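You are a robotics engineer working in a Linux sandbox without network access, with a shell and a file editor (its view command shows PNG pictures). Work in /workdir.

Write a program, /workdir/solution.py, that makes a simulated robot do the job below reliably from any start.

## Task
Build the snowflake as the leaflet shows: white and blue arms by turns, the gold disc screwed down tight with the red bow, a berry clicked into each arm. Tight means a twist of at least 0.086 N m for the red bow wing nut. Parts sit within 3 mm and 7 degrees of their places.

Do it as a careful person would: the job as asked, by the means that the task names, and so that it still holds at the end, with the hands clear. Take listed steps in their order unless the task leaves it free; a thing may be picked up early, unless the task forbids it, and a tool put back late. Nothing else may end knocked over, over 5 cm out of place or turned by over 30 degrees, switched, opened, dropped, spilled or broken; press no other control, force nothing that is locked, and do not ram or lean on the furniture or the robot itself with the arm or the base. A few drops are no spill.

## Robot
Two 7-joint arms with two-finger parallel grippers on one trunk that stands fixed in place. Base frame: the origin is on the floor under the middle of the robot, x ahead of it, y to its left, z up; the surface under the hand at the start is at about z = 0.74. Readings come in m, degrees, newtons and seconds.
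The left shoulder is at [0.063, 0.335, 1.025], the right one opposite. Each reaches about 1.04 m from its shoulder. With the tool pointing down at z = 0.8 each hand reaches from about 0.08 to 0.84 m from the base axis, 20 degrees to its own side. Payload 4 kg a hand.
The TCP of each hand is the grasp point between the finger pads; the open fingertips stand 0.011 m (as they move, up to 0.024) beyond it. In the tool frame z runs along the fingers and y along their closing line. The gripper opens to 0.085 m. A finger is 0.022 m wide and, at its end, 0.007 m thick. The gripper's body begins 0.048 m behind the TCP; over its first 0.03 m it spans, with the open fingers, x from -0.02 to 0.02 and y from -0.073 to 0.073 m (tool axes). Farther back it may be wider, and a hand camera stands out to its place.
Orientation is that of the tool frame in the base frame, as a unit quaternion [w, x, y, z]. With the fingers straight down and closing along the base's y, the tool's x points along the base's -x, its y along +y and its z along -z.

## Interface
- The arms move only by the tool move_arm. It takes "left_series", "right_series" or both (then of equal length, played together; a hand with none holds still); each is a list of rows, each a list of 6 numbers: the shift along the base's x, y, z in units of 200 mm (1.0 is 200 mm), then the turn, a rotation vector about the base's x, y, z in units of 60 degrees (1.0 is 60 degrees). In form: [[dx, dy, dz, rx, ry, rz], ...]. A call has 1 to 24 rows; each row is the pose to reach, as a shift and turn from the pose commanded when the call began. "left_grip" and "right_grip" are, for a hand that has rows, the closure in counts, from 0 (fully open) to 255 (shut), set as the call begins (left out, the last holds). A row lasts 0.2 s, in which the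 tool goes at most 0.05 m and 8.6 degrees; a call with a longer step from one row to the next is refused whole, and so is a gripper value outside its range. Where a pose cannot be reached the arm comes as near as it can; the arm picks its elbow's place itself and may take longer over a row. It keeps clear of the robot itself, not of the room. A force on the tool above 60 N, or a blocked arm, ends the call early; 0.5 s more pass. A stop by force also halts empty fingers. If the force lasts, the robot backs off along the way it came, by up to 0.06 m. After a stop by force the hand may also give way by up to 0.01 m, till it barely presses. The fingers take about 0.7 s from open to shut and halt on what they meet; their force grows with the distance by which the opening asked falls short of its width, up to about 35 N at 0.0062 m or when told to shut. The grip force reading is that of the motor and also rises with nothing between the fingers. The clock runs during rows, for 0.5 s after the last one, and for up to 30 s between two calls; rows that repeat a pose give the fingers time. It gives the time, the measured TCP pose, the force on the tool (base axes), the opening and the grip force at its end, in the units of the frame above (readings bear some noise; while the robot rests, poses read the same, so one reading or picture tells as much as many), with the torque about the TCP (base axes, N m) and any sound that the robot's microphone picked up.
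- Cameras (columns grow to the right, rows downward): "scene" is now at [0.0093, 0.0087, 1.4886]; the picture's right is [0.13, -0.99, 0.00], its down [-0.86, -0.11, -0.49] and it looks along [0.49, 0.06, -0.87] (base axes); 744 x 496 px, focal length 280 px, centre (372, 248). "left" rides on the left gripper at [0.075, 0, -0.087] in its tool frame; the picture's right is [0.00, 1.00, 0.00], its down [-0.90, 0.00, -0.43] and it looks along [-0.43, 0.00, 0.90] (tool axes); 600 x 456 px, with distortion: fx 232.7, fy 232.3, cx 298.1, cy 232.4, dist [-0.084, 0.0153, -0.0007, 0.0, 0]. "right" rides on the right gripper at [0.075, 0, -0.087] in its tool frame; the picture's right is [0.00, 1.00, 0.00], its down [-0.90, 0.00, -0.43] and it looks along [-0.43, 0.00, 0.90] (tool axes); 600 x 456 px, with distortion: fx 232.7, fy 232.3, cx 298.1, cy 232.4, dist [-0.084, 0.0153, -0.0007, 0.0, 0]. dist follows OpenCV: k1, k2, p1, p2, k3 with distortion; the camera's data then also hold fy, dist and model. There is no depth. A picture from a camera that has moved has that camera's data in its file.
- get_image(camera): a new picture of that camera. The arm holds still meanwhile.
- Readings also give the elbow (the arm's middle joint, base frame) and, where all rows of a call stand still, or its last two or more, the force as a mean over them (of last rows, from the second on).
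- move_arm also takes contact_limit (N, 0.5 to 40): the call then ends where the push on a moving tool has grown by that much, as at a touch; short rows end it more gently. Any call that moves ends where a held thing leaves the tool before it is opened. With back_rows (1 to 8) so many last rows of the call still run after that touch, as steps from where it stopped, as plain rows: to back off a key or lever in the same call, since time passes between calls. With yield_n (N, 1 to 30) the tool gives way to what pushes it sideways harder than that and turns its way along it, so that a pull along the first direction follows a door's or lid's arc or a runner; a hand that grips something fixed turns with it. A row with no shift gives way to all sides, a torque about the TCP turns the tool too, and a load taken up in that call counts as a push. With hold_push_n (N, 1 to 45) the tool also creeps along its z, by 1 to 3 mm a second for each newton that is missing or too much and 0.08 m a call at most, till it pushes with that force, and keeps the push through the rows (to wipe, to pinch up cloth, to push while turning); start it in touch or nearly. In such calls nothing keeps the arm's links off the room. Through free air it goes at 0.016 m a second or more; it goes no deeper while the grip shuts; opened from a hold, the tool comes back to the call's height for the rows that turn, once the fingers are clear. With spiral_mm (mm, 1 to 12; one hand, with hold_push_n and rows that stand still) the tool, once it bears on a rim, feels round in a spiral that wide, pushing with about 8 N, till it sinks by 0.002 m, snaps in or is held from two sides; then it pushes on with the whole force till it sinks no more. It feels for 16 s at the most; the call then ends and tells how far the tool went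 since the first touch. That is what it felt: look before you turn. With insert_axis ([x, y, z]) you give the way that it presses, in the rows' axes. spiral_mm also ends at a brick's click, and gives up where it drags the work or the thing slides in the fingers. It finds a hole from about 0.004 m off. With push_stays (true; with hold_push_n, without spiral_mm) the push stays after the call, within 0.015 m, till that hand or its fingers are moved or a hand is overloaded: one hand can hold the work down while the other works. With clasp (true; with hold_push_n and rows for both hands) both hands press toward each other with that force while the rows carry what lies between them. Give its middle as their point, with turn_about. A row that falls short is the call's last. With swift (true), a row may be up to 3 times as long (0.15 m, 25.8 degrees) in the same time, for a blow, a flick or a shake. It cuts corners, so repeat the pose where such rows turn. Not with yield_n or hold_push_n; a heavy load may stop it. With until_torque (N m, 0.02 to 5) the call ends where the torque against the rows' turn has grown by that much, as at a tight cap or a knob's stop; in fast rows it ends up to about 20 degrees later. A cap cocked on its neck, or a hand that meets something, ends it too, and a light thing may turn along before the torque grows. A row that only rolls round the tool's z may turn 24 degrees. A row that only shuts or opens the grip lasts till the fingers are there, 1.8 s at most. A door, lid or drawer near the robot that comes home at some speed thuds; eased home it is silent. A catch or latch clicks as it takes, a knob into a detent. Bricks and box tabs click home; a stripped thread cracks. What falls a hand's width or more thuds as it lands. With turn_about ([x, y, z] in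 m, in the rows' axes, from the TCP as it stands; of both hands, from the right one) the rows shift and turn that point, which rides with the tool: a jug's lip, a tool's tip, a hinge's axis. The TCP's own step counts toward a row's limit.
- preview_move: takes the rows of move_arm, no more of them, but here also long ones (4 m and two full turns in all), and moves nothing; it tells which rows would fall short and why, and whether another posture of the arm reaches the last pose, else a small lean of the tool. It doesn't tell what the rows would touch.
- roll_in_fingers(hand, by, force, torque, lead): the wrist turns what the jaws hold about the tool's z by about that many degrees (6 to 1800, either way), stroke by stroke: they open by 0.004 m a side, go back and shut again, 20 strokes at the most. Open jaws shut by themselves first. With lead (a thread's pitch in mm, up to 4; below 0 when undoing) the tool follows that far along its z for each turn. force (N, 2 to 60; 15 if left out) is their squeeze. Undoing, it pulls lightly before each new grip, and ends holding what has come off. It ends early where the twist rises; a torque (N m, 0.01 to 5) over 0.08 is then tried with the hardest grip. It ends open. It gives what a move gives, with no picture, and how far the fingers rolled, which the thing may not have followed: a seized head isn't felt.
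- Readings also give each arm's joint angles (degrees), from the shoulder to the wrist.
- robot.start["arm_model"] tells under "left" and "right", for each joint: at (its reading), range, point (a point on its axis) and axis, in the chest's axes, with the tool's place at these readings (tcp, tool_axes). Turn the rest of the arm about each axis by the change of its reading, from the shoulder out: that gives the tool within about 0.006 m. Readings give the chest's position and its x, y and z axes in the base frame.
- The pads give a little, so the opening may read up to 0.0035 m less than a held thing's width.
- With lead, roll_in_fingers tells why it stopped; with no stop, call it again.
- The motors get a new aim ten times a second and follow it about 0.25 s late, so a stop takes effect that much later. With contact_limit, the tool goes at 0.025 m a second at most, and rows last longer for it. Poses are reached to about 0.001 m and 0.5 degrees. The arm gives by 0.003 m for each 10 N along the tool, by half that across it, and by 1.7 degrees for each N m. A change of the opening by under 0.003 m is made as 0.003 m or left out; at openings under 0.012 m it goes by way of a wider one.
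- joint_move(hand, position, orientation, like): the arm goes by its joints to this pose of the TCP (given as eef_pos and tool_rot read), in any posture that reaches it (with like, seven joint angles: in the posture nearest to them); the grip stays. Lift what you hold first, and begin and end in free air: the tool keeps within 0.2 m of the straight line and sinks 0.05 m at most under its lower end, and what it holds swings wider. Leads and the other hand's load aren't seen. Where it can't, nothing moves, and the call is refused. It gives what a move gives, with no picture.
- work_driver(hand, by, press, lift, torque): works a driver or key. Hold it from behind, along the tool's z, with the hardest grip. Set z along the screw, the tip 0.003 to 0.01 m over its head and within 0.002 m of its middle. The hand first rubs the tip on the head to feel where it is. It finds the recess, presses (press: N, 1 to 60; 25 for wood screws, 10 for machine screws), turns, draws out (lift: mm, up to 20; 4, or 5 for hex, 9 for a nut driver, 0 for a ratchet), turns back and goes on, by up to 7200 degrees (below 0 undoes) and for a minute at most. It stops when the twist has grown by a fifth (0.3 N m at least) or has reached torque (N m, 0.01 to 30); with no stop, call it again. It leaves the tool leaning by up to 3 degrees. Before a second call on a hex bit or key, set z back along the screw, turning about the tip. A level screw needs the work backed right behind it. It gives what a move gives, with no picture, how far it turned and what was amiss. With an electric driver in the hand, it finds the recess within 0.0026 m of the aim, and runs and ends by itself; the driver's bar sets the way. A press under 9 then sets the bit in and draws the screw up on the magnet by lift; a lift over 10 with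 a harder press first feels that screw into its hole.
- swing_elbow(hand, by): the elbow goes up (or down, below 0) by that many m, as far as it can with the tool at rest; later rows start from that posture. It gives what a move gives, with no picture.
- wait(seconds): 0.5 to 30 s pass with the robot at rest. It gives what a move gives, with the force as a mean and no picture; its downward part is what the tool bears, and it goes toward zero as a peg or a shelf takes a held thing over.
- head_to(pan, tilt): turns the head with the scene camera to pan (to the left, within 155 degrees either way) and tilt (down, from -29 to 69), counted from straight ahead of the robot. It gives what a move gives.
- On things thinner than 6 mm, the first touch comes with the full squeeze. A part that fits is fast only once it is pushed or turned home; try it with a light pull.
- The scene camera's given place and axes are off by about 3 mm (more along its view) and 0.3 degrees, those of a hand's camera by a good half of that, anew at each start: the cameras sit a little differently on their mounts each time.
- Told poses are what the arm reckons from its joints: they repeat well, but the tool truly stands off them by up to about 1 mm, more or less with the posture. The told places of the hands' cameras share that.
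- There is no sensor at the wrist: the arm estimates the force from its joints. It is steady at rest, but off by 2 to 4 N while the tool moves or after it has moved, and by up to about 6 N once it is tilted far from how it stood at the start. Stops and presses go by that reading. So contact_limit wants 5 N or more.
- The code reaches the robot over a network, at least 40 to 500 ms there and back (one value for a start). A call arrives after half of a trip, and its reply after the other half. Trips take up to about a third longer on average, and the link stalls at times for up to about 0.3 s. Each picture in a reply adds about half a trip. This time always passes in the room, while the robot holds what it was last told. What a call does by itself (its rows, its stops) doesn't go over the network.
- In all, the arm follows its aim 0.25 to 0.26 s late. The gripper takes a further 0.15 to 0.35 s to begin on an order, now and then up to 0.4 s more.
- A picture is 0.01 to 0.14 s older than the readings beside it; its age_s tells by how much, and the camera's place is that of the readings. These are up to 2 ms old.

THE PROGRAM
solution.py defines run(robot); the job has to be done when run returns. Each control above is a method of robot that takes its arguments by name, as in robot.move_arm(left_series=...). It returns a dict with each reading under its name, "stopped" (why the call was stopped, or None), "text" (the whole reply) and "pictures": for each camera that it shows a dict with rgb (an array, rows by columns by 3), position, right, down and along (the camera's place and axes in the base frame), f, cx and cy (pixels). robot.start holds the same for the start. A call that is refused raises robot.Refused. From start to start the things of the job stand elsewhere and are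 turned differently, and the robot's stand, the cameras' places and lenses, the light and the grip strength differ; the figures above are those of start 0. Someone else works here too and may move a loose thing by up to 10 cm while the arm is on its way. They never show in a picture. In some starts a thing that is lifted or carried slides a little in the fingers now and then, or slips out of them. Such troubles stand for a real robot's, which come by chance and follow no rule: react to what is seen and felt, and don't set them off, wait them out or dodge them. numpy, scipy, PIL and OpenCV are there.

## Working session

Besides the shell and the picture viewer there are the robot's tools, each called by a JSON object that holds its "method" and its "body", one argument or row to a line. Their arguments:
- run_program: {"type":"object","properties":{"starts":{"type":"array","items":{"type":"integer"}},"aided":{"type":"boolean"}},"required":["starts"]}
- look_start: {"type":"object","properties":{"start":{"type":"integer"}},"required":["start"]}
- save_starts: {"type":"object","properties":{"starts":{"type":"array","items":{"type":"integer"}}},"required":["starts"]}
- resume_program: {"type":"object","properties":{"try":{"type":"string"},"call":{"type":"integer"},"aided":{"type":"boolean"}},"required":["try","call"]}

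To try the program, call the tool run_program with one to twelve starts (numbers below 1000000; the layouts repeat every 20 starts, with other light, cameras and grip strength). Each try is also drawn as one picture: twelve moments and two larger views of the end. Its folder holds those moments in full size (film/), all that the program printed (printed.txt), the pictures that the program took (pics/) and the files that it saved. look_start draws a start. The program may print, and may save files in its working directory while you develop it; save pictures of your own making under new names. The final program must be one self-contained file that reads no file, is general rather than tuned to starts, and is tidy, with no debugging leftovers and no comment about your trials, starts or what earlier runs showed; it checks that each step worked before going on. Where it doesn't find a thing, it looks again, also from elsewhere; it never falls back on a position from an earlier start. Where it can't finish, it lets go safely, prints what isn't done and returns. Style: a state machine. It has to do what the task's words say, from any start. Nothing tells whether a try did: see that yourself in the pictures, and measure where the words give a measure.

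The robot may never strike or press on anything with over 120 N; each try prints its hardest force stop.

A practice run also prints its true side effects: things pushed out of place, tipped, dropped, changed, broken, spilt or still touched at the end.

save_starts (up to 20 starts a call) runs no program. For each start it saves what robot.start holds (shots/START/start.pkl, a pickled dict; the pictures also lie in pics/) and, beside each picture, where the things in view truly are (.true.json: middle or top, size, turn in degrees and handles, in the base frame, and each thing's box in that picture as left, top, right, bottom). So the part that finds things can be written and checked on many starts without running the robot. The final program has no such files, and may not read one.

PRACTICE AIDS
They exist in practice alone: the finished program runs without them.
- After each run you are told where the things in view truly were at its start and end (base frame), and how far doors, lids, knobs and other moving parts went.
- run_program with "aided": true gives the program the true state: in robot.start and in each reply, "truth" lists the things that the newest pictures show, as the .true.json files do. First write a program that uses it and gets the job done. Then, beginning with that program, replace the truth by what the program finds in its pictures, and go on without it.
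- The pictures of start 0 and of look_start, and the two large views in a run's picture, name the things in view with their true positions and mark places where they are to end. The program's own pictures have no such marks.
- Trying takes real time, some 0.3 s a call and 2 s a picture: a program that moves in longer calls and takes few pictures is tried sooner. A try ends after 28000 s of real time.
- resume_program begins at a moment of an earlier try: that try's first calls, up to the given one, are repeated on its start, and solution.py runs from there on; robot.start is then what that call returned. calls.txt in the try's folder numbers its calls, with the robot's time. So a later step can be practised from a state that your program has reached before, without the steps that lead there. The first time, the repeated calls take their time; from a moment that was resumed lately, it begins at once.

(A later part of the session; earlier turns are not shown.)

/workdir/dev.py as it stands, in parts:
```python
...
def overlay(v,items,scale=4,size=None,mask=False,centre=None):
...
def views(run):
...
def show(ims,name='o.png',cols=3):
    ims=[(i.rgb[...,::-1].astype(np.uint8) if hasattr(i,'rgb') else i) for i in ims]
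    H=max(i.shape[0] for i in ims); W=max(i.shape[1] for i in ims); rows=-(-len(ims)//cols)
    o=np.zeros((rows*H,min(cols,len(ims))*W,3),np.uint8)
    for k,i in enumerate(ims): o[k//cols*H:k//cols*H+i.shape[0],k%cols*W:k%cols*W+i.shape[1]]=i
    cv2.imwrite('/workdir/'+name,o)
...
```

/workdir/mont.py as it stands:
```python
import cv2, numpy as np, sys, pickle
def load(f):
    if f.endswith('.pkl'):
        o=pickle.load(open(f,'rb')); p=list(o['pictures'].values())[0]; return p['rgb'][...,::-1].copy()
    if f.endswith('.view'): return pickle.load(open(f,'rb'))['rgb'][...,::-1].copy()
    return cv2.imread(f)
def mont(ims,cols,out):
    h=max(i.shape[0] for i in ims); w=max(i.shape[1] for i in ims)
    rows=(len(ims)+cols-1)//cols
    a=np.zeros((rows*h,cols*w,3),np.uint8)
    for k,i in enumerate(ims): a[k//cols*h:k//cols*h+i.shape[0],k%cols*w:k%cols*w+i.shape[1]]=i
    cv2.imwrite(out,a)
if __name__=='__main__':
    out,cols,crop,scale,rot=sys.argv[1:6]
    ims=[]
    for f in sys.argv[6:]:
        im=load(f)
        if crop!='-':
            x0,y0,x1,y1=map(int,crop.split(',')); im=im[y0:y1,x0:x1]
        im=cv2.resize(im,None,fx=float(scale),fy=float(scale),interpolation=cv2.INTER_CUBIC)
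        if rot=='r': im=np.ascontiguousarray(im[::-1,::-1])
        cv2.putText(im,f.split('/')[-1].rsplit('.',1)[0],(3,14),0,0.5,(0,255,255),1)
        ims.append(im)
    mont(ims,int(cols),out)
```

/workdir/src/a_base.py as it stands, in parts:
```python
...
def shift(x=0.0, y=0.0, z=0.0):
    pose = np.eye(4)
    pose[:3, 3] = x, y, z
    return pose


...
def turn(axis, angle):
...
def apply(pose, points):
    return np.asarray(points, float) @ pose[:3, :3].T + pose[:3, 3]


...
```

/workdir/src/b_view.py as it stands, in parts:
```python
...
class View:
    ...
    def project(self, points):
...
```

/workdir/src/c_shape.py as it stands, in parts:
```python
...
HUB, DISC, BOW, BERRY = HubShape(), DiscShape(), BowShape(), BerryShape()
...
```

{"method": "run_program", "body": {
  "starts": [47,22,33]
}}

```text
start 47: the program ran to its end; ended at 2355 s after 1369 calls; force stops 0; side effects: flake berry is still touched; picture: runs/022_start47/film.png
truly, at the start (base frame, m): white snowflake arm middle [0.53, 0.338, 0.754], turned -170.0 degrees; blue snowflake arm middle [0.493, 0.197, 0.758], turned 115.0 degrees; white snowflake arm middle [0.459, 0.115, 0.758], turned -90.0 degrees; blue snowflake arm middle [0.475, -0.184, 0.758], turned 105.0 degrees; white snowflake arm middle [0.46, -0.285, 0.758], turned -90.0 degrees; blue snowflake arm middle [0.51, -0.388, 0.758], turned 8.0 degrees; gold cover disc middle [0.58, -0.24, 0.756], turned -90.0 degrees; red berry peg middle [0.389, 0.149, 0.757], turned 171.0 degrees; red berry peg middle [0.649, 0.252, 0.746], turned 152.0 degrees; red berry peg middle [0.619, 0.223, 0.757], turned 151.0 degrees; red berry peg middle [0.669, 0.182, 0.746], turned -60.0 degrees; red berry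 peg middle [0.62, 0.175, 0.757], turned -89.0 degrees; red berry peg middle [0.578, 0.125, 0.765], turned -90.0 degrees; red bow wing nut middle [0.395, -0.362, 0.756], turned -5.0 degrees; snowflake hub middle [0.478, -0.05, 0.769], turned -90.0 degrees; snowflake work board middle [0.488, -0.05, 0.751], turned -90.0 degrees
truly, at the end (base frame, m): white snowflake arm middle [0.443, 0.011, 0.758], turned 30.0 degrees; blue snowflake arm middle [0.516, -0.114, 0.758], turned -148.0 degrees; white snowflake arm middle [0.552, -0.052, 0.758], turned -91.0 degrees; blue snowflake arm middle [0.408, -0.048, 0.758], turned 87.0 degrees; white snowflake arm middle [0.441, -0.113, 0.758], turned 148.0 degrees; blue snowflake arm middle [0.517, 0.01, 0.758], turned -33.0 degrees; gold cover disc middle [0.479, -0.052, 0.774], turned -100.0 degrees; red berry peg middle [0.41, -0.003, 0.755], turned -77.0 degrees; red berry peg middle [0.649, 0.252, 0.746], turned 152.0 degrees; red berry peg middle [0.52, -0.121, 0.77], turned -116.0 degrees; red berry peg middle [0.399, -0.048, 0.769], turned 95.0 degrees; red berry peg middle [0.46, 0.11, 0.755], turned -116.0 degrees; red berry peg middle [0.56, -0.052, 0.769], turned -89.0 degrees; red bow wing nut middle [0.479, -0.051, 0.788], turned -50.0 degrees; snowflake work board middle [0.488, -0.051, 0.751], turned -90.0 degrees; snowflake hub middle [0.479, -0.051, 0.769], turned -90.0 degrees
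589 approach: the berry is no longer where it was
641 place: the berry is not in the fingers
655 place: the berry does not stand in its hole
805 place: the berry does not come to rest over its place
806 place: the left hand was stopped: it has no way to go
808 place: the left hand was stopped: it has no way to go
810 place: the left hand was stopped: it has no way to go
894 place: the right hand was stopped: it has no way to go
1294 approach: the berry is no longer where it was
1301 approach: the right hand was stopped: it has no way to go
1302 approach: the right hand was stopped: it has no way to go
1305 approach: the right hand was stopped: it has no way to go
1308 approach: the right hand was stopped: it has no way to go
1762 approach: the berry is no longer where it was
1825 place: the berry does not stand in its hole
1881 approach: the berry is no longer where it was
1903 approach: the right hand was stopped: it has no way to go
1904 approach: the right hand was stopped: it has no way to go
1907 approach: the right hand was stopped: it has no way to go
1910 approach: the right hand was stopped: it has no way to go
2030 place: the left hand was stopped: it has no way to go
2031 place: the left hand was stopped: it has no way to go
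2039 place: the berry is not in the fingers
2133 approach: the left hand was stopped: it has no way to go
2134 approach: the left hand was stopped: it has no way to go
2136 approach: the left hand was stopped: it has no way to go
2139 approach: the left hand was stopped: it has no way to go
2173 approach: the berry is no longer where it was
2226 place: the berry does not come to rest over its place
2232 place: the right hand was stopped: it fell short
2318 place: the berry is not in the fingers
Traceback (most recent call last):
  File "solution.py", line 2002, in run
    try: Job(Counting(robot)).run()
         ~~~~~~~~~~~~~~~~~~~~~~~~^^
  File "solution.py", line 1743, in run
    state = getattr(self, state.name.lower())()
  File "solution.py", line 1964, in g
    r=f(*a,**k)
  File "solution.py", line 1878, in pick
    self.skills.pick(self.plan)
    ~~~~~~~~~~~~~~~~^^^^^^^^^^^
  File "solution.py", line 1539, in pick
    self.bench.loose.remove(thing)
    ~~~~~~~~~~~~~~~~~~~~~~~^^^^^^^
ValueError: list.remove(x): x not in list

start 22: the program ran to its end; ended at 1707 s after 888 calls; force stops 0; side effects: none; picture: runs/022_start22/film.png
truly, at the start (base frame, m): white snowflake arm middle [0.502, 0.436, 0.754], turned 161.0 degrees; blue snowflake arm middle [0.51, 0.285, 0.758], turned -90.0 degrees; white snowflake arm middle [0.51, 0.215, 0.758], turned -90.0 degrees; blue snowflake arm middle [0.448, -0.117, 0.758], turned 84.0 degrees; white snowflake arm middle [0.509, -0.185, 0.758], turned -90.0 degrees; blue snowflake arm middle [0.562, -0.315, 0.757], turned -24.0 degrees; gold cover disc middle [0.63, -0.14, 0.756], turned -90.0 degrees; red berry peg middle [0.638, 0.451, 0.746], turned -133.0 degrees; red berry peg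 middle [0.717, 0.339, 0.746], turned -147.0 degrees; red berry peg middle [0.693, 0.298, 0.751], turned -10.0 degrees; red berry peg middle [0.58, 0.265, 0.757], turned -96.0 degrees; red berry peg middle [0.628, 0.255, 0.765], turned -90.0 degrees; red berry peg middle [0.737, 0.301, 0.746], turned -6.0 degrees; red bow wing nut middle [0.477, -0.324, 0.752], turned -68.0 degrees; snowflake hub middle [0.528, 0.05, 0.769], turned -90.0 degrees; snowflake work board middle [0.538, 0.05, 0.751], turned -90.0 degrees
truly, at the end (base frame, m): white snowflake arm middle [0.503, 0.242, 0.758], turned -7.0 degrees; blue snowflake arm middle [0.484, 0.099, 0.758], turned 171.0 degrees; white snowflake arm middle [0.552, 0.126, 0.758], turned -129.0 degrees; blue snowflake arm middle [0.562, 0.197, 0.758], turned -70.0 degrees; white snowflake arm middle [0.428, 0.145, 0.758], turned 111.0 degrees; blue snowflake arm middle [0.438, 0.216, 0.758], turned 51.0 degrees; gold cover disc middle [0.495, 0.171, 0.774], turned -131.0 degrees; red berry peg middle [0.504, 0.25, 0.769], turned -58.0 degrees; red berry peg middle [0.602, 0.254, 0.756], turned -122.0 degrees; red berry peg middle [0.57, 0.2, 0.769], turned -102.0 degrees; red berry peg middle [0.559, 0.12, 0.769], turned -129.0 degrees; red bow wing nut middle [0.495, 0.171, 0.788], turned -79.0 degrees; snowflake hub middle [0.495, 0.171, 0.769], turned -128.0 degrees
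733 place: the berry does not stand in its hole
880 place: the berry is not in the fingers
882 place: the left hand was stopped: it has no way to go
950 place: the berry does not click home
965 approach: there is no way to take the berry
1081 place: the right hand was stopped: it has no way to go
1082 approach: the left hand was stopped: it has no way to go
1087 approach: the left hand was stopped: it has no way to go
1132 pick: the berry is not between the fingers
1212 pick: the fingers met something on the way to the berry
1248 approach: the left hand was stopped: it has no way to go
1265 pick: the fingers met something on the way to the berry
1289 approach: the berry is no longer where it was
1318 pick: the fingers met something on the way to the berry
1325 approach: the berry is no longer where it was
1331 approach: the berry is no longer where it was
1343 approach: the berry is no longer where it was
1359 approach: the berry is no longer where it was
1375 approach: the berry is no longer where it was
1394 approach: the berry is no longer where it was
1417 approach: the berry is no longer where it was
1430 approach: the berry is no longer where it was
1437 approach: the berry is no longer where it was
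1445 approach: the berry is no longer where it was
1455 approach: the berry is no longer where it was
1477 pick: the fingers met something on the way to the berry
1491 approach: the berry is no longer where it was
1545 approach: the berry is no longer where it was
1557 approach: the berry is no longer where it was
1587 pick: the fingers met something on the way to the berry
1595 approach: the berry is no longer where it was
1601 approach: the berry is no longer where it was
1614 pick: the fingers met something on the way to the berry
1623 approach: the berry is no longer where it was
1630 approach: the berry is no longer where it was
1639 approach: the berry is no longer where it was
1646 approach: the berry is no longer where it was
1657 approach: the berry is no longer where it was
1680 approach: the berry is no longer where it was
1701 approach: the berry is no longer where it was
1706 Not done: 4 x berry.

start 33: the program ran to its end; ended at 1906 s after 1082 calls; force stops 0; side effects: none; picture: runs/022_start33/film.png
truly, at the start (base frame, m): white snowflake arm middle [0.462, 0.387, 0.749], turned -79.0 degrees; blue snowflake arm middle [0.409, 0.235, 0.758], turned -90.0 degrees; white snowflake arm middle [0.409, 0.165, 0.758], turned -90.0 degrees; blue snowflake arm middle [0.327, -0.153, 0.758], turned 105.0 degrees; white snowflake arm middle [0.41, -0.235, 0.758], turned -90.0 degrees; blue snowflake arm middle [0.37, -0.369, 0.755], turned 61.0 degrees; gold cover disc middle [0.53, -0.19, 0.756], turned -90.0 degrees; red berry peg middle [0.615, 0.354, 0.746], turned -7.0 degrees; red berry peg middle [0.632, 0.274, 0.746], turned 126.0 degrees; red berry peg middle [0.55, 0.295, 0.757], turned -104.0 degrees; red berry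 peg middle [0.549, -0.059, 0.757], turned 158.0 degrees; red berry peg middle [0.505, 0.237, 0.757], turned -66.0 degrees; red berry peg middle [0.568, 0.233, 0.757], turned -133.0 degrees; red bow wing nut middle [0.507, -0.319, 0.756], turned 0.0 degrees; snowflake hub middle [0.428, 0.0, 0.769], turned -90.0 degrees; snowflake work board middle [0.438, 0.0, 0.751], turned -90.0 degrees
truly, at the end (base frame, m): white snowflake arm middle [0.394, -0.061, 0.758], turned 149.0 degrees; blue snowflake arm middle [0.466, -0.063, 0.758], turned -150.0 degrees; white snowflake arm middle [0.398, 0.064, 0.758], turned 27.0 degrees; blue snowflake arm middle [0.468, 0.061, 0.758], turned -30.0 degrees; white snowflake arm middle [0.503, -0.002, 0.758], turned -90.0 degrees; blue snowflake arm middle [0.359, 0.0, 0.758], turned 91.0 degrees; gold cover disc middle [0.431, -0.001, 0.774], turned -90.0 degrees; red berry peg middle [0.39, 0.072, 0.772], turned 48.0 degrees; red berry peg middle [0.351, 0.0, 0.769], turned -180.0 degrees; red berry peg middle [0.553, 0.295, 0.757], turned 169.0 degrees; red berry peg middle [0.47, -0.071, 0.769], turned -86.0 degrees; red berry peg middle [0.438, -0.171, 0.756], turned -78.0 degrees; red berry peg middle [0.513, -0.231, 0.755], turned -131.0 degrees; red bow wing nut middle [0.431, 0.0, 0.788], turned 12.0 degrees
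573 approach: the berry is no longer where it was
706 approach: the berry is no longer where it was
833 place: the berry is not in the fingers
844 place: the berry is not in the fingers
857 place: the berry is not in the fingers
880 approach: the left hand was stopped: it has no way to go
895 pick: the left hand was stopped: it has no way to go
1013 place: the berry is not in the fingers
1030 place: the berry is not in the fingers
1032 place: the left hand was stopped: it has no way to go
1034 place: the left hand was stopped: it has no way to go
1154 place: the berry is not in the fingers
1232 place: the berry does not stand in its hole
1453 place: the left hand was stopped: stopped in row 7 (left hand): the held thing left the tool; the commanded po
1489 place: the berry is not in the fingers
1542 place: the berry is not in the fingers
1550 place: the berry is not in the fingers
1569 approach: the left hand was stopped: it has no way to go
1570 approach: the left hand was stopped: it has no way to go
1574 approach: the left hand was stopped: it has no way to go
1577 approach: the left hand was stopped: it has no way to go
1581 approach: the left hand was stopped: it has no way to go
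1584 approach: the left hand was stopped: it has no way to go
1588 approach: the left hand was stopped: it has no way to go
1591 approach: the left hand was stopped: it has no way to go
1635 pick: the left hand was stopped: it has no way to go
1636 approach: the left hand was stopped: it has no way to go
1641 approach: the left hand was stopped: it has no way to go
1646 approach: the left hand was stopped: it has no way to go
1650 approach: the left hand was stopped: it has no way to go
1654 approach: the left hand was stopped: it has no way to go
1658 approach: the left hand was stopped: it has no way to go
1662 approach: the left hand was stopped: it has no way to go
1886 approach: the left hand was stopped: it has no way to go
1887 approach: the left hand was stopped: it has no way to go
1891 approach: the left hand was stopped: it has no way to go
1894 approach: the left hand was stopped: it has no way to go
1898 approach: the left hand was stopped: it has no way to go
1902 approach: the left hand was stopped: it has no way to go
1905 approach: the left hand was stopped: it has no way to go
1905 Not done: 3 x berry.
```

```bash
cd /workdir; ls runs | tail -4; grep -v flew runs/022_start47/log.txt | awk '$1>245 && $1<470' | grep -v "look \|grip 5" | cut -c1-200 | head -90
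```

```text
021_start27
022_start22
022_start33
022_start47
 246.5    sink 20.1 of 19.5 [ 1.3  1.1 -0.4] None 
 249.1    seat ('arm', 1) [513.   10.5 767. ] ypr[60.8  0.   0. ] m 1.00 seen 0.40
 249.1    seated ('arm', 1) [ 0.7 -0.7  0.4] ypr[-0.3 -0.8  0.4] m 0.95 seen 1.00
 249.1 CHOOSE call 151 cpu 26
 249.1   plan disc [ 579.9 -239.2  749.4] ypr[ 0.  -0.4 -0.4] d0.18 right cost 0.8 g0.0 key ('disc', 0) tool [ 579.8 -239.   778.4] ypr[ 60.    0.2 179.5] place [478.9 -50.6 767. ] ypr[0. 0. 0.]
 249.1 APPROACH call 151 cpu 26
 253.2    saw dis[580, -240, 749]t0 missing []
 253.2   plan disc [ 580.5 -239.9  749.2] ypr[-0.   0.2 -0.3] d0.18 right cost 0.2 g0.0 key ('disc', 0) tool [ 580.6 -239.7  778.2] ypr[  60.     0.3 -180. ] place [478.9 -50.6 767. ] ypr[0. 0. 0.]
 253.2 PICK call 153 cpu 27
 259.6    sink 27.4 of 28.0 [ 1.8  0.3 -0.1] None 
 261.8    grip 26.0 -> 30.8 20.9
 263.2    held [ 0.7  0.3 28.5] ypr[ 60.1   0.3 179.5] m 0.88 [0.84 0.96]
 263.2 PLACE call 160 cpu 27
 266.3    held [ 0.3  0.2 29.1] ypr[ 60.1   0.  179.7] m 0.79 [0.69 1.  ]
 266.3    seat ('disc', 0) [478.7 -50.9 767. ] ypr[0.5 0.  0. ] m 0.99 seen 0.52
 267.5    held [ 0.2  0.2 29.1] ypr[ 60.1   0.  179.6] m 0.81 [0.73 1.  ]
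 267.5    seat ('disc', 0) [479. -51. 767.] ypr[0.5 0.  0. ] m 1.00 seen 0.52
 268.5    held [ 0.3  0.2 29.1] ypr[ 60.1  -0.1 179.5] m 0.83 [0.75 1.  ]
 268.5    seat ('disc', 0) [478.6 -50.8 767. ] ypr[0.6 0.  0. ] m 1.00 seen 0.52
 269.5    held [ 0.2  0.2 29.1] ypr[ 60.1   0.1 179.6] m 0.81 [0.73 1.  ]
 269.5    seat ('disc', 0) [478.7 -50.9 767. ] ypr[0.6 0.  0. ] m 1.00 seen 0.52
 271.7    sink 25.0 of 26.5 [-0.4  0.6  3.3] None 
 273.3    grip 42.0 -> 42.1 0.1
 274.8    seat ('disc', 0) [478.3 -50.9 767. ] ypr[0.7 0.  0. ] m 1.00 seen 0.83
 274.8    seated ('disc', 0) [0.4 0.1 1.4] ypr[-0.  -1.1  1.6] m 0.86 seen 0.99
 274.8 CHOOSE call 172 cpu 28
 274.8   plan bow [ 396.2 -362.6  748.9] ypr[175.5   0.5  -0.4] d0.20 right cost 2.4 g0.0 key ('bow', 0) tool [ 396.  -362.7  775.2] ypr[ 85.5  -0.4 179.5] place [478.3 -50.9 781. ] ypr[0. 0. 0.]
 274.8 APPROACH call 172 cpu 28
 278.9    saw bow[396, -362, 749]t0 missing []
 278.9   plan bow [ 395.6 -362.2  748.9] ypr[175.3  -0.   -0.1] d0.18 right cost 1.3 g0.0 key ('bow', 0) tool [ 395.6 -362.2  775.2] ypr[  85.3   -0.1 -180. ] place [478.3 -50.9 781. ] ypr[0. 0. 0.]
 278.9 PICK call 174 cpu 29
 284.7    sink 28.0 of 28.0 [ 1.1  0.5 -1.3] None 
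 290.5    grip 39.0 -> 42.1 5.4
 291.9    held [ 0.9  0.1 26.3] ypr[ -89.7   -0.  -178.1] m 0.80 [0.8]
 291.9 PLACE call 181 cpu 29
 295.5    held [ 0.8  0.2 26.3] ypr[ -90.2   -0.4 -178.5] m 0.80 [0.8]
 295.5    seat ('bow', 0) [478.  -51.9 782.4] ypr[0. 0. 0.] m 0.85 seen 0.56
 296.6    held [ 0.8  0.1 26.4] ypr[ -90.1   -0.1 -179. ] m 0.80 [0.8]
 296.6    seat ('bow', 0) [477.7 -51.4 782.4] ypr[0. 0. 0.] m 0.88 seen 0.51
 297.6    held [ 0.8  0.3 26.5] ypr[ -90.8   -1.1 -179.2] m 0.80 [0.8]
 297.6    seat ('bow', 0) [477.7 -51.4 782.5] ypr[0. 0. 0.] m 0.91 seen 0.47
 298.6    held [ 0.8  0.2 26.4] ypr[ -90.4   -0.5 -179. ] m 0.79 [0.79]
 298.6    seat ('bow', 0) [477.7 -51.5 782.5] ypr[0. 0. 0.] m 0.88 seen 0.50
 299.6    held [ 0.8  0.2 26.4] ypr[ -90.5   -0.8 -179.1] m 0.81 [0.81]
 299.6    seat ('bow', 0) [477.7 -51.6 782.5] ypr[0. 0. 0.] m 0.85 seen 0.49
 300.6    held [ 0.8  0.2 26.5] ypr[ -90.6   -0.7 -179.3] m 0.81 [0.81]
 300.6    seat ('bow', 0) [477.6 -51.5 782.5] ypr[0. 0. 0.] m 0.87 seen 0.48
 302.5    sink 7.0 of 10.5 [1.4 3.2 1.2] stopped in row 4 (right hand): the force on the tool changed by as much as was asked; the commanded pose now lies on the row's line, as far along as the tool g
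 311.4    seat ('bow', 0) [477.7 -51.8 782.5] ypr[0. 0. 0.] m 0.53 seen 1.00
 311.4    seated ('bow', 0) [0.4 0.3 3.4] ypr[35.1  0.8 -0.1] m 0.89 seen 1.00
 311.4 CHOOSE call 199 cpu 30
 311.4 TIGHTEN call 199 cpu 30
 322.8    grip 39.0 -> 42.1 21.1
 334.2    seat ('bow', 0) [477.7 -51.7 782.5] ypr[0. 0. 0.] m 0.75 seen 0.52
 334.2    seated ('bow', 0) [0.2 0.2 2.6] ypr[34.5  0.2 -0. ] m 0.80 seen 1.00
 340.1    grip 39.0 -> 42.1 5.1
 351.0    seat ('bow', 0) [478.  -52.4 782.5] ypr[0. 0. 0.] m 0.75 seen 0.52
 351.0    seated ('bow', 0) [0.3 0.5 3.1] ypr[35.8  1.1  0. ] m 0.81 seen 1.00
 358.6    grip 39.0 -> 42.1 6.0
 370.1    seat ('bow', 0) [478.2 -52.6 782.5] ypr[0. 0. 0.] m 0.75 seen 0.52
 370.1    seated ('bow', 0) [0.3 0.5 2.7] ypr[36.1  0.7  0.2] m 0.79 seen 0.99
 381.2    grip 39.0 -> 42.1 5.5
 392.2    seat ('bow', 0) [478.4 -52.7 782.6] ypr[0. 0. 0.] m 0.75 seen 0.52
 392.2    seated ('bow', 0) [0.2 0.4 2.2] ypr[36.8  0.4  0.1] m 0.77 seen 1.00
 399.8    grip 39.0 -> 42.1 6.1
 411.4    seat ('bow', 0) [478.3 -52.8 782.6] ypr[0. 0. 0.] m 0.73 seen 0.52
 411.4    seated ('bow', 0) [0.1 0.4 1.4] ypr[36.6  0.6  0.1] m 0.79 seen 1.00
 422.6    grip 39.0 -> 42.1 5.5
 433.6    seat ('bow', 0) [478.1 -53.3 782.6] ypr[0. 0. 0.] m 0.75 seen 0.53
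 433.6    seated ('bow', 0) [0.1 0.4 1.2] ypr[37.2  0.8 -0.1] m 0.81 seen 1.00
 443.3    grip 39.0 -> 42.1 7.0
 454.9    seat ('bow', 0) [478.4 -53.2 782.6] ypr[0. 0. 0.] m 0.73 seen 0.53
 454.9    seated ('bow', 0) [0.1 0.6 0.5] ypr[37.1  0.7 -0. ] m 0.79 seen 1.00
 467.2    grip 39.0 -> 42.1 5.2
```

View /workdir/runs/022_start22/film.png

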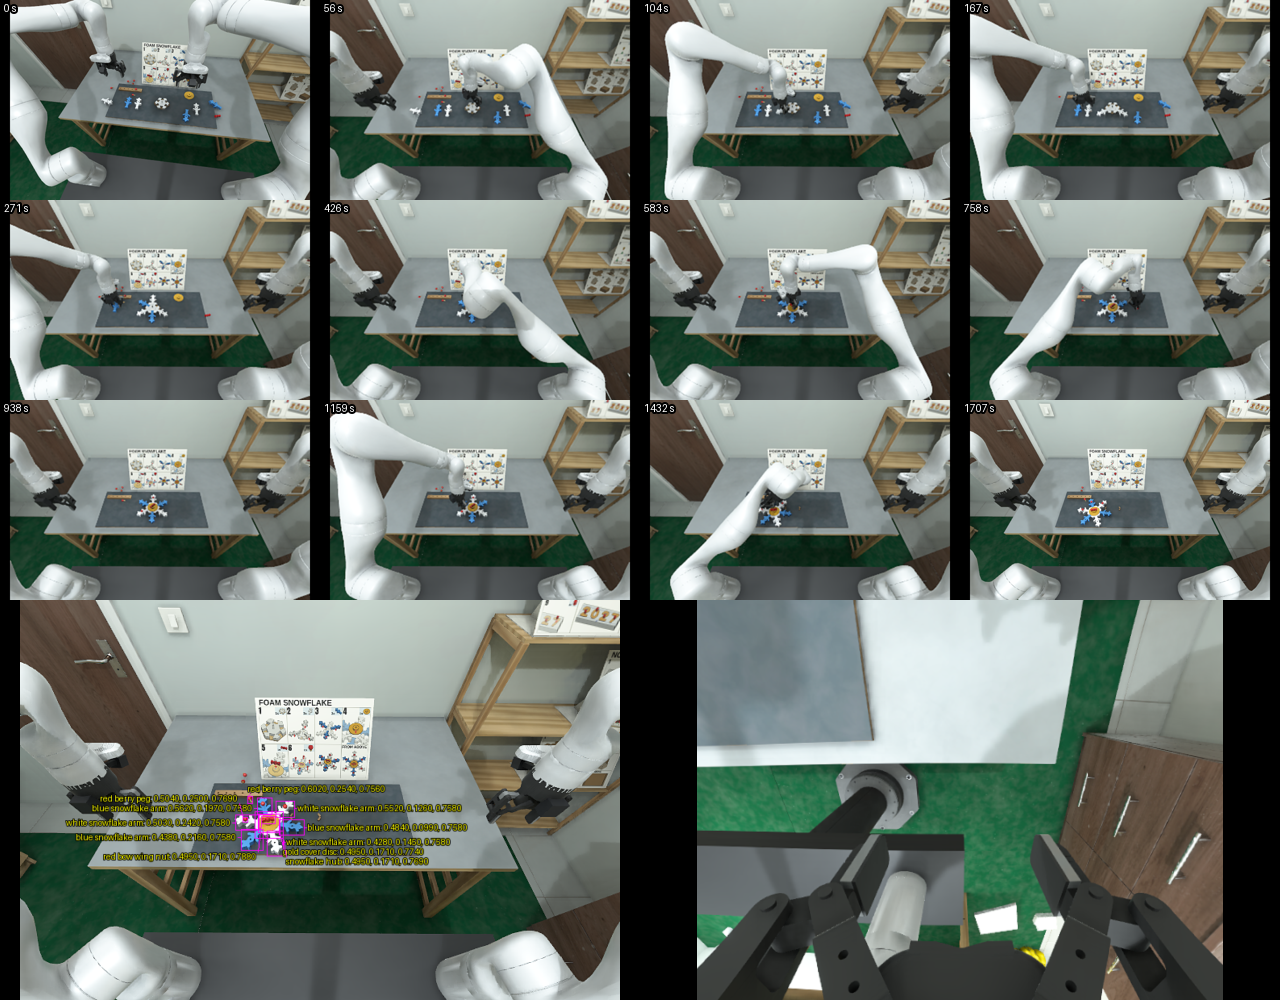

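```bash
cd /workdir && cat > lg.sh <<'E'
#!/bin/bash
# lg.sh run t0 t1 [grep -v pattern]
awk -v a=$2 -v b=$3 '$1>=a && $1<=b' /workdir/runs/$1*/log.txt | grep -v "${4:-flew\|CHOOSE}" | sed -e 's/  */ /g' -e 's/stopped in row [0-9]* ([a-z]* hand): the force on the tool changed.*far along[^h]*/CONTACT /' -e 's/\[ /[/g' | cut -c1-${W:-210}
E
chmod +x lg.sh; ./lg.sh 022_start47 500 720 "flew\|CHOOSE\|look"
```

```text
 506.2 grip 39.0 -> 42.1 5.5
 518.1 grip 53.0 -> 52.6 0.0
 518.1 seat ('bow', 0) [478.2 -53.3 782.7] ypr[0. 0. 0.] m 0.71 seen 0.57
 518.1 seated ('bow', 0) [0. 0.4 -0.8] ypr[38.6 0.4 0.2] m 0.81 seen 1.00
 526.8 grip 39.0 -> 42.1 20.6
 537.8 grip 53.0 -> 53.0 0.0
 537.8 seat ('bow', 0) [479.1 -53.1 782.7] ypr[0. 0. 0.] m 0.72 seen 0.55
 537.8 seated ('bow', 0) [-0. 0.5 -1.3] ypr[39.5 1. 0.4] m 0.81 seen 1.00
 547.6 grip 39.0 -> 42.1 5.6
 554.9 grip 53.0 -> 52.6 0.1
 554.9 seat ('bow', 0) [479.8 -52.5 782.6] ypr[0. 0. 0.] m 0.89 seen 0.55
 554.9 seated ('bow', 0) [-0.2 0.4 -1.7] ypr[129. 0.3 0.5] m 0.96 seen 1.00
 556.5 plan berry [578.3 125.3 770.5] ypr[0. -0. 0.] d0.17 right cost 1.3 g0.0 key ('berry', 0) tool [578.3 125.3 790. ] ypr[20. 0. 180.] place [560. -51.1 775.8] ypr[0. 0. 0.]
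 556.5 APPROACH call 417 cpu 35
 560.3 saw ber[651, 247, 748]t73 ber[670, 187, 748]t90 ber[631, 233, 757]t91 ber[634, 181, 757]t90 ber[579, 125, 770]t0 missing []
 560.3 plan berry [578.6 124.7 770.5] ypr[-0. 0. 0.] d0.17 right cost 0.8 g0.0 key ('berry', 0) tool [578.6 124.7 790. ] ypr[20. 0. 180.] place [560. -51.1 775.8] ypr[0. 0. 0.]
 560.3 PICK call 419 cpu 36
 566.3 sink 27.8 of 28.0 [-0.3 0.9 0.3] None 
 568.3 grip 12.0 -> 15.6 21.9
 569.7 held [0.7 0.3 20.1] ypr[20.3 -1.3 179.7] m 0.85 [0.77 1. ]
 569.7 PLACE call 426 cpu 36
 572.5 held [0.5 0.6 20.3] ypr[20.5 -2.8 178.6] m 0.82 [0.83 0.79]
 572.5 seat ('berry', 0) [560.7 -53.1 775.6] ypr[0. 0. 0.] m 0.95 seen 0.52
 573.5 held [0.4 0.4 20.3] ypr[20.4 -1.8 179. ] m 0.80 [0.79 0.81]
 573.5 seat ('berry', 0) [560.8 -53.1 775.4] ypr[0. 0. 0.] m 0.92 seen 0.42
 575.1 sink 5.2 of 7.0 [1.1 0.4 1.9] None 
 577.1 sink 10.5 of 13.3 [-0.2 0.1 6.6] None heard: snap
 579.5 grip 24.0 -> 23.8 0.0
 580.9 seat ('berry', 0) [562. -52.4 775.3] ypr[0. 0. 0.] m 0.87 seen 0.77
 580.9 seated ('berry', 0) [-0.1 0.1 -0.5] ypr[0. -0. 0.] m 1.00 seen 1.00
 580.9 plan berry [395.4 147.5 756.6] ypr[-5.8 88.9 3.1] d0.24 right cost 1.4 g0.0 key None tool [398.3 147.1 776.6] ypr[171. 0. 180.] place [423. 149.3 757.1] ypr[-60. 71. -0.]
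 580.9 APPROACH call 435 cpu 39
 589.3 saw ber[398, 162, 757]t90 missing []
 589.3 ** approach: the berry is no longer where it was
 589.3 RECOVER call 437 cpu 40
 590.9 saw ber[398, 162, 757]t90 missing []
 590.9 plan berry [397.9 162.1 756.6] ypr[85. 89.9 94.2] d0.18 right cost 0.3 g0.0 key None tool [400.8 161.6 776.6] ypr[170.8 0. 180. ] place [423. 149.3 757.1] ypr[-60. 71. -0.]
 590.9 APPROACH call 439 cpu 42
 595.1 saw ber[398, 162, 757]t91 missing []
 595.1 plan berry [397.7 162.1 756.6] ypr[174.3 89.1 -176.9] d0.17 right cost 0.3 g0.0 key None tool [400.7 161.6 776.6] ypr[171.2 0. 180. ] place [423. 149.3 757.1] ypr[-60. 71. -0.]
 595.1 PICK call 441 cpu 44
 602.1 sink 28.2 of 28.0 [1.3 1.4 0.7] None heard: snap
 604.1 grip 12.0 -> 15.6 21.9
 605.5 held [3.1 0. 20. ] ypr[-174.6 -88.9 175.4] m 0.90 [0.77 1. ]
 605.5 PLACE call 448 cpu 45
 610.8 sink 25.5 of 25.0 [2.8 0.1 0. ] None heard: snap
 612.0 grip 24.0 -> 24.6 0.0
 613.5 plan berry [422.7 148.9 757.1] ypr[-59.6 71.1 0.1] dinf right cost 1.1 g0.0 key ('berry', 2) tool [429.4 137.5 773.4] ypr[120.3 -55. 180. ] place [439. 19.6 774.1] ypr[-100. 0. 0.]
 613.5 APPROACH call 452 cpu 45
 617.4 saw ber[418, 147, 757]t73 ber[631, 233, 757]t91 missing []
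 617.4 plan berry [417.5 147. 756.6] ypr[-71.6 72.5 0. ] d0.18 right cost 1.8 g0.0 key ('berry', 2) tool [421.7 134.5 772.9] ypr[108.3 -55. 180. ] place [439. 19.6 774.1] ypr[-100. 0. 0.]
 617.4 PICK call 454 cpu 46
 633.0 sink 28.6 of 28.0 [0.4 0.7 -0.4] None heard: snap
 635.2 grip 12.0 -> 15.2 21.3
 636.6 held [-4.8 0.3 21. ] ypr[179.8 -17.6 178.5] m 0.82 [0.62 1. ]
 636.6 PLACE call 462 cpu 47
 641.3 ** place: the berry is not in the fingers
 641.3 RECOVER call 464 cpu 47
 642.7 held [-8.8 0.1 25.1] ypr[179.8 -24.5 179.3] m 0.81 [0.71 0.89]
 642.7 saw ber[486, -93, 757]t90 missing ['berry']
 642.7 PLACE call 466 cpu 48
 647.5 held [-11.9 0. 28.7] ypr[179.8 -28. -179.1] m 0.42 [0.76 0.16]
 647.5 seat ('berry', 2) [440.6 18.6 774.3] ypr[0. 0. 0.] m 0.98 seen 0.63
 648.8 held [-11.8 -0.1 28.7] ypr[179.8 -27.9 -178.9] m 0.44 [0.77 0.18]
 648.8 seat ('berry', 2) [440.6 18.7 774.4] ypr[0. 0. 0.] m 0.98 seen 0.43
 650.6 sink 5.6 of 7.0 [2. -0.4 3.4] None 
 652.6 sink 0.4 of 12.9 [0.8 -0.2 3. ] CONTACT he tool got 
 653.8 grip 24.0 -> 24.6 0.2
 655.2 seat ('berry', 2) [439.6 18.8 774.7] ypr[0. 0. 0.] m 0.93 seen 0.87
 655.2 seated ('berry', 2) None m 0.00 seen 1.00
 655.2 ** place: the berry does not stand in its hole
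 655.2 RECOVER call 475 cpu 49
 656.3 saw ber[407, -6, 757]t73 missing []
 656.3 plan berry [670.1 187.4 747.5] ypr[-140.9 89.8 141.5] d0.18 left cost 2.2 g0.0 key None tool [670.7 190.3 767.5] ypr[-102.4 0. -180. ] place [527.8 219.6 757.1] ypr[-90. 71. 0.]
 656.3 APPROACH call 477 cpu 51
 671.3 saw ber[635, 180, 757]t91 ber[671, 187, 747]t73 missing []
 671.3 plan berry [670.5 186.7 747.5] ypr[78.4 73. -0.1] d0.17 left cost 3.0 g0.0 key None tool [671.1 189.6 767.5] ypr[-101.4 0. -180. ] place [527.9 184.6 757.1] ypr[-60. 71. -0.]
 671.3 PICK call 481 cpu 54
 678.8 sink 27.3 of 28.0 [-2.5 0.2 0.3] None 
 684.6 grip 12.0 -> 15.6 6.0
 686.0 held [1.5 -0.7 19.9] ypr[-179.8 -74. 179.7] m 0.85 [0.67 1. ]
 686.0 PLACE call 488 cpu 54
 696.1 sink 25.1 of 25.0 [-1.7 0.1 1.2] None 
 697.3 grip 24.0 -> 24.2 0.2
 698.7 plan berry [527.7 184.7 757.2] ypr[-60.2 71.1 0.1] dinf right cost 3.2 g0.0 key ('berry', 3) tool [534.2 173.2 773.5] ypr[119.7 -55. 180. ] place [397.5 -51.7 773.5] ypr[-100. 0. 0.]
 698.7 APPROACH call 493 cpu 55
 710.8 saw ber[527, 185, 757]t73 ber[631, 234, 757]t74 ber[651, 248, 748]t73 missing []
 710.8 plan berry [527.5 184.9 756.6] ypr[-61.2 72.8 0.2] d0.18 right cost 1.1 g0.0 key ('berry', 3) tool [533.8 173.3 773. ] ypr[118.6 -55. 180. ] place [397.5 -51.7 773.5] ypr[-100. 0. 0.]
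 710.8 PICK call 496 cpu 56
 717.0 sink 28.3 of 28.0 [-0.1 2.6 -0.9] None 
 718.8 grip 12.0 -> 15.2 21.8
```

```bash
cd /workdir && ./lg.sh 022_start47 617 656 "CHOOSE" | grep "look\|flew"; for r in 47 22 33; do echo == $r; grep -A14 "PICK" runs/022_start$r/log.txt | grep "held\|\*\*" | awk '$1>600' | sed 's/  */ /g' | grep -v "\-8[0-9]\.\| 8[0-9]\." | cut -c1-100 | head -24; done
```

```text
 617.4 flew right [429.7 137. 824.1] ypr[120.5 -55. 179.8] [-1. 74. -58. 82. -0. 43. 95.]
 617.4 look 89 call 454 right [430.3 136.4 823.7] ypr[120.7 -55.1 179.5] gap 0.0246
 624.2 flew right [359.5 -450.3 1000.6] ypr[0.1 -0.6 -179.9] [-42. 6. -21. 110. 2. 64. 20.]
 629.8 flew right [421.1 133.9 822.8] ypr[108. -55.1 -179.7] [-6. 73. -60. 95. 1. 24. 87.]
 633.0 look 90 call 459 right [423. 133.7 772.6] ypr[108.2 -55.2 -179.8] gap 0.0238
 636.6 look 91 call 462 right [422.5 133.4 823. ] ypr[108.2 -55.2 -179.9] gap 0.0152
 641.3 flew right [441.3 30. 814.2] ypr[80. 16.8 -179.8] [50. 53. 4. 70. 6. 72. 30.]
 641.3 look 92 call 464 right [441.5 29.8 814.2] ypr[80. 16.5 -179.9] gap 0.0152
 642.7 look 93 call 466 right [441.4 29.3 835. ] ypr[80. 16.5 -179.9] gap 0.0152
 647.5 flew right [420.4 26.1 814.1] ypr[158.9 28. 178.3] [62. 41. 2. 104. 45. 39. 62.]
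 647.5 look 94 call 468 right [420.3 25.7 813.8] ypr[158.8 27.9 178.2] gap 0.0152
 648.8 look 95 call 470 right [417.9 25.4 807.4] ypr[158.8 27.9 178.2] gap 0.0152
 655.2 look 96 call 475 right [418.1 25.8 851. ] ypr[158.9 27.8 178.3] gap 0.0246
== 47
 636.6 held [-4.8 0.3 21. ] ypr[179.8 -17.6 178.5] m 0.82 [0.62 1. ]
 641.3 ** place: the berry is not in the fingers
 642.7 held [-8.8 0.1 25.1] ypr[179.8 -24.5 179.3] m 0.81 [0.71 0.89]
 686.0 held [ 1.5 -0.7 19.9] ypr[-179.8 -74. 179.7] m 0.85 [0.67 1. ]
 720.2 held [-5.8 0.2 20.4] ypr[-179.9 -18.6 -179.7] m 0.84 [0.64 1. ]
 724.1 held [-6.2 0.2 20.2] ypr[ 180. -16. -177.2] m 0.51 [0.64 0.4 ]
 725.2 held [-6.1 0.1 20.1] ypr[-180. -19.4 -179.4] m 0.63 [0.63 0.64]
 789.3 held [-5.9 -0.6 20.3] ypr[179.9 -15.7 179.6] m 0.84 [0.65 1. ]
 797.9 held [-6. -0.6 20.1] ypr[ 179.9 -18.8 -179.9] m 0.56 [0.63 0.5 ]
 798.9 held [-6.2 -0.7 20. ] ypr[180. -18.1 179.1] m 0.56 [0.53 0.59]
 848.1 held [ 2.5 0.1 19.9] ypr[179.1 -73.2 178.6] m 0.99 [0.97 1. ]
 894.5 ** place: the right hand was stopped: it has no way to go
 926.4 held [-7.3 -0.1 19.7] ypr[179.7 -71.5 178.9] m 0.77 [0.55 0.95]
 950.7 held [-6.9 0.2 19.7] ypr[ 179.3 -72. -179.5] m 0.73 [0.73 0.74]
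 971.8 held [-6.8 0.2 20. ] ypr[ 179.1 -72.2 -179.4] m 0.71 [0.7 0.71]
 994.8 held [-7.4 0.1 19.2] ypr[ 179.7 -72.1 -179.6] m 0.83 [0.7 0.93]
1015.8 held [-6.6 0.2 19.3] ypr[-179.7 -71.7 179.5] m 0.71 [0.61 0.79]
1036.4 held [-7.4 0.1 19.7] ypr[-178.8 -72.1 179.3] m 0.79 [0.64 0.9 ]
1088.1 held [-6.8 0.1 19.7] ypr[-180. -71.8 -179.9] m 0.60 [0.27 0.86]
1111.6 held [-7. 0. 19.5] ypr[-179.8 -72.1 -179.7] m 0.64 [0.33 0.88]
1197.1 held [-7.6 0.4 19.3] ypr[178.9 -72. 179.8] m 0.72 [0.52 0.88]
1220.1 held [-6.7 -0. 19.8] ypr[-179.9 -71.7 -179.5] m 0.79 [0.61 0.93]
1241.9 held [-8.1 0.1 19.4] ypr[-178.8 -71.1 179.3] m 0.85 [0.76 0.93]
1263.3 held [-7.8 0.2 19.1] ypr[-179.3 -71.8 -178.2] m 0.71 [0.67 0.74]
== 22
 647.6 held [-0.2 -0.5 18.5] ypr[ -0.2 -0.4 179.7] m 0.80 [0.71 1. ]
 651.0 held [-0.4 -0.6 18.7] ypr[ -0.1 -2. 179.5] m 0.78 [0.79 0.75]
 652.4 held [-0.4 -0.6 18.7] ypr[ -0.1 -0.2 -180. ] m 0.73 [0.81 0.57]
 714.2 held [-6.4 -0.4 20.1] ypr[-179.8 -18.2 179.5] m 0.92 [0.83 1. ]
 719.6 held [-6.8 -0.6 19.7] ypr[-179.9 -15.8 180. ] m 0.56 [0.57 0.55]
 721.1 held [-9.1 -0.5 22.2] ypr[180. -26.8 179.5] m 0.42 [0.63 0.25]
 796.7 held [ 2.4 -0.5 20. ] ypr[ 178.7 -72.8 -178.1] m 0.91 [0.79 1. ]
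 836.4 held [ 2.6 -0.6 20.6] ypr[ 178.7 -73.5 -179.3] m 0.87 [0.7 1. ]
 870.1 held [-7.3 -0.5 20.3] ypr[-179.9 -18.2 -179.6] m 0.80 [0.61 0.95]
 878.3 held [-7.3 -0.4 20. ] ypr[-179.9 -17.3 -179.5] m 0.59 [0.51 0.67]
 879.8 ** place: the berry is not in the fingers
1054.5 held [-5.4 -0.5 20.3] ypr[-179.9 -18. -179.7] m 0.82 [0.67 0.95]
1063.4 held [-5.7 -0.6 20.1] ypr[-179.8 -17.4 -179.2] m 0.65 [0.46 0.82]
1064.9 held [-5.7 -0.3 20.1] ypr[-179.8 -18.8 -179.8] m 0.62 [0.49 0.73]
1131.9 ** pick: the berry is not between the fingers
1172.3 held [ 0.6 -0.4 20.5] ypr[ -0.4 -72.7 -177.3] m 0.58 [0.86 0.17]
1211.7 ** pick: the fingers met something on the way to the berry
1265.3 ** pick: the fingers met something on the way to the berry
1317.6 ** pick: the fingers met something on the way to the berry
1324.9 ** approach: the berry is no longer where it was
1477.4 ** pick: the fingers met something on the way to the berry
1491.0 ** approach: the berry is no longer where it was
1587.3 ** pick: the fingers met something on the way to the berry
1594.9 ** approach: the berry is no longer where it was
== 33
 643.0 held [-4.9 0.3 20.7] ypr[-180. -17.7 178.6] m 0.84 [0.65 1. ]
 648.6 held [-5.4 -0.2 20.4] ypr[-179.9 -18.7 -179.5] m 0.65 [0.61 0.68]
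 649.9 held [-5.3 -0.2 20.3] ypr[-179.9 -20.7 -179.9] m 0.62 [0.66 0.59]
 691.4 held [ 2.5 -0.7 20.3] ypr[ 179.6 -73. -177.6] m 0.91 [0.79 1. ]
 732.0 held [-5.7 -0.7 21.2] ypr[179.8 -18.1 178.9] m 0.94 [0.86 1. ]
 739.7 held [-6. -0.7 20.8] ypr[179.8 -19.6 179.9] m 0.51 [0.57 0.45]
 741.0 held [-6.1 -0.6 20.8] ypr[179.8 -19.6 178.9] m 0.63 [0.51 0.73]
 792.4 held [ 3.7 -0.8 20.6] ypr[-179.4 -74.7 177.8] m 0.95 [0.88 1. ]
 815.0 held [-5. -0.6 20.4] ypr[-179.9 -17.7 179.7] m 0.88 [0.76 0.98]
 824.8 held [-5.2 -0.5 20.1] ypr[-179.9 -18.2 179.4] m 0.51 [0.42 0.59]
 826.3 held [-5.3 -0.3 20.1] ypr[-179.9 -19.6 179.6] m 0.43 [0.46 0.41]
 894.6 ** pick: the left hand was stopped: it has no way to go
1007.7 held [-5.4 -0.5 20.8] ypr[179.6 -17.9 178.8] m 0.88 [0.75 0.98]
1011.7 held [-5.6 -0.3 20.5] ypr[179.5 -18.4 178.7] m 0.63 [0.51 0.73]
1013.0 ** place: the berry is not in the fingers
1109.8 held [ 3.5 -0.8 20.5] ypr[-179.7 -73.1 -180. ] m 0.91 [0.79 1. ]
1148.3 held [-6.1 -0.2 20. ] ypr[180. -16.4 178.9] m 0.85 [0.68 1. ]
1152.5 held [-6.5 -0.7 19.6] ypr[ 180. -16.8 -179.8] m 0.60 [0.51 0.68]
1153.8 ** place: the berry is not in the fingers
1198.7 held [-6.6 -0.1 20.5] ypr[ 179.8 -18. -179.6] m 0.82 [0.69 0.93]
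1204.3 held [-7. -0.4 20.1] ypr[ 179.8 -17.8 -178.8] m 0.60 [0.56 0.64]
1205.6 held [-11. -0.8 24.4] ypr[ 179.9 -29.2 -177.7] m 0.42 [0.71 0.2 ]
1271.1 held [-6. -0.7 22.4] ypr[179.1 -6.1 177.4] m 0.49 [0.9 0. ]
1276.3 held [-4.5 -0.8 19. ] ypr[179.1 5.9 177.2] m 0.51 [0.71 0. ]
```

```bash
cd /workdir && ./py - <<'E'
from dev import *
V=views('022_start47')
G=shift(-.0048,.0003,.021)@turn('z',180)@turn('y',-17.6)@turn('x',180)
ims=[]
for i in (90,91,92,93,94,95):
    v=V[i]; c=v.project(apply(v.tool,[-.003,0,.024]))
    ims.append(overlay(v,[],7,80,centre=c))
v=V[92]; ims.append(overlay(v,[(BERRY,v.tool@G)],7,80,centre=c))
v=V[91]; ims.append(overlay(v,[(BERRY,v.tool@G)],7,80,centre=c))
show(ims,cols=4)
E
```

```text
(no output)
```

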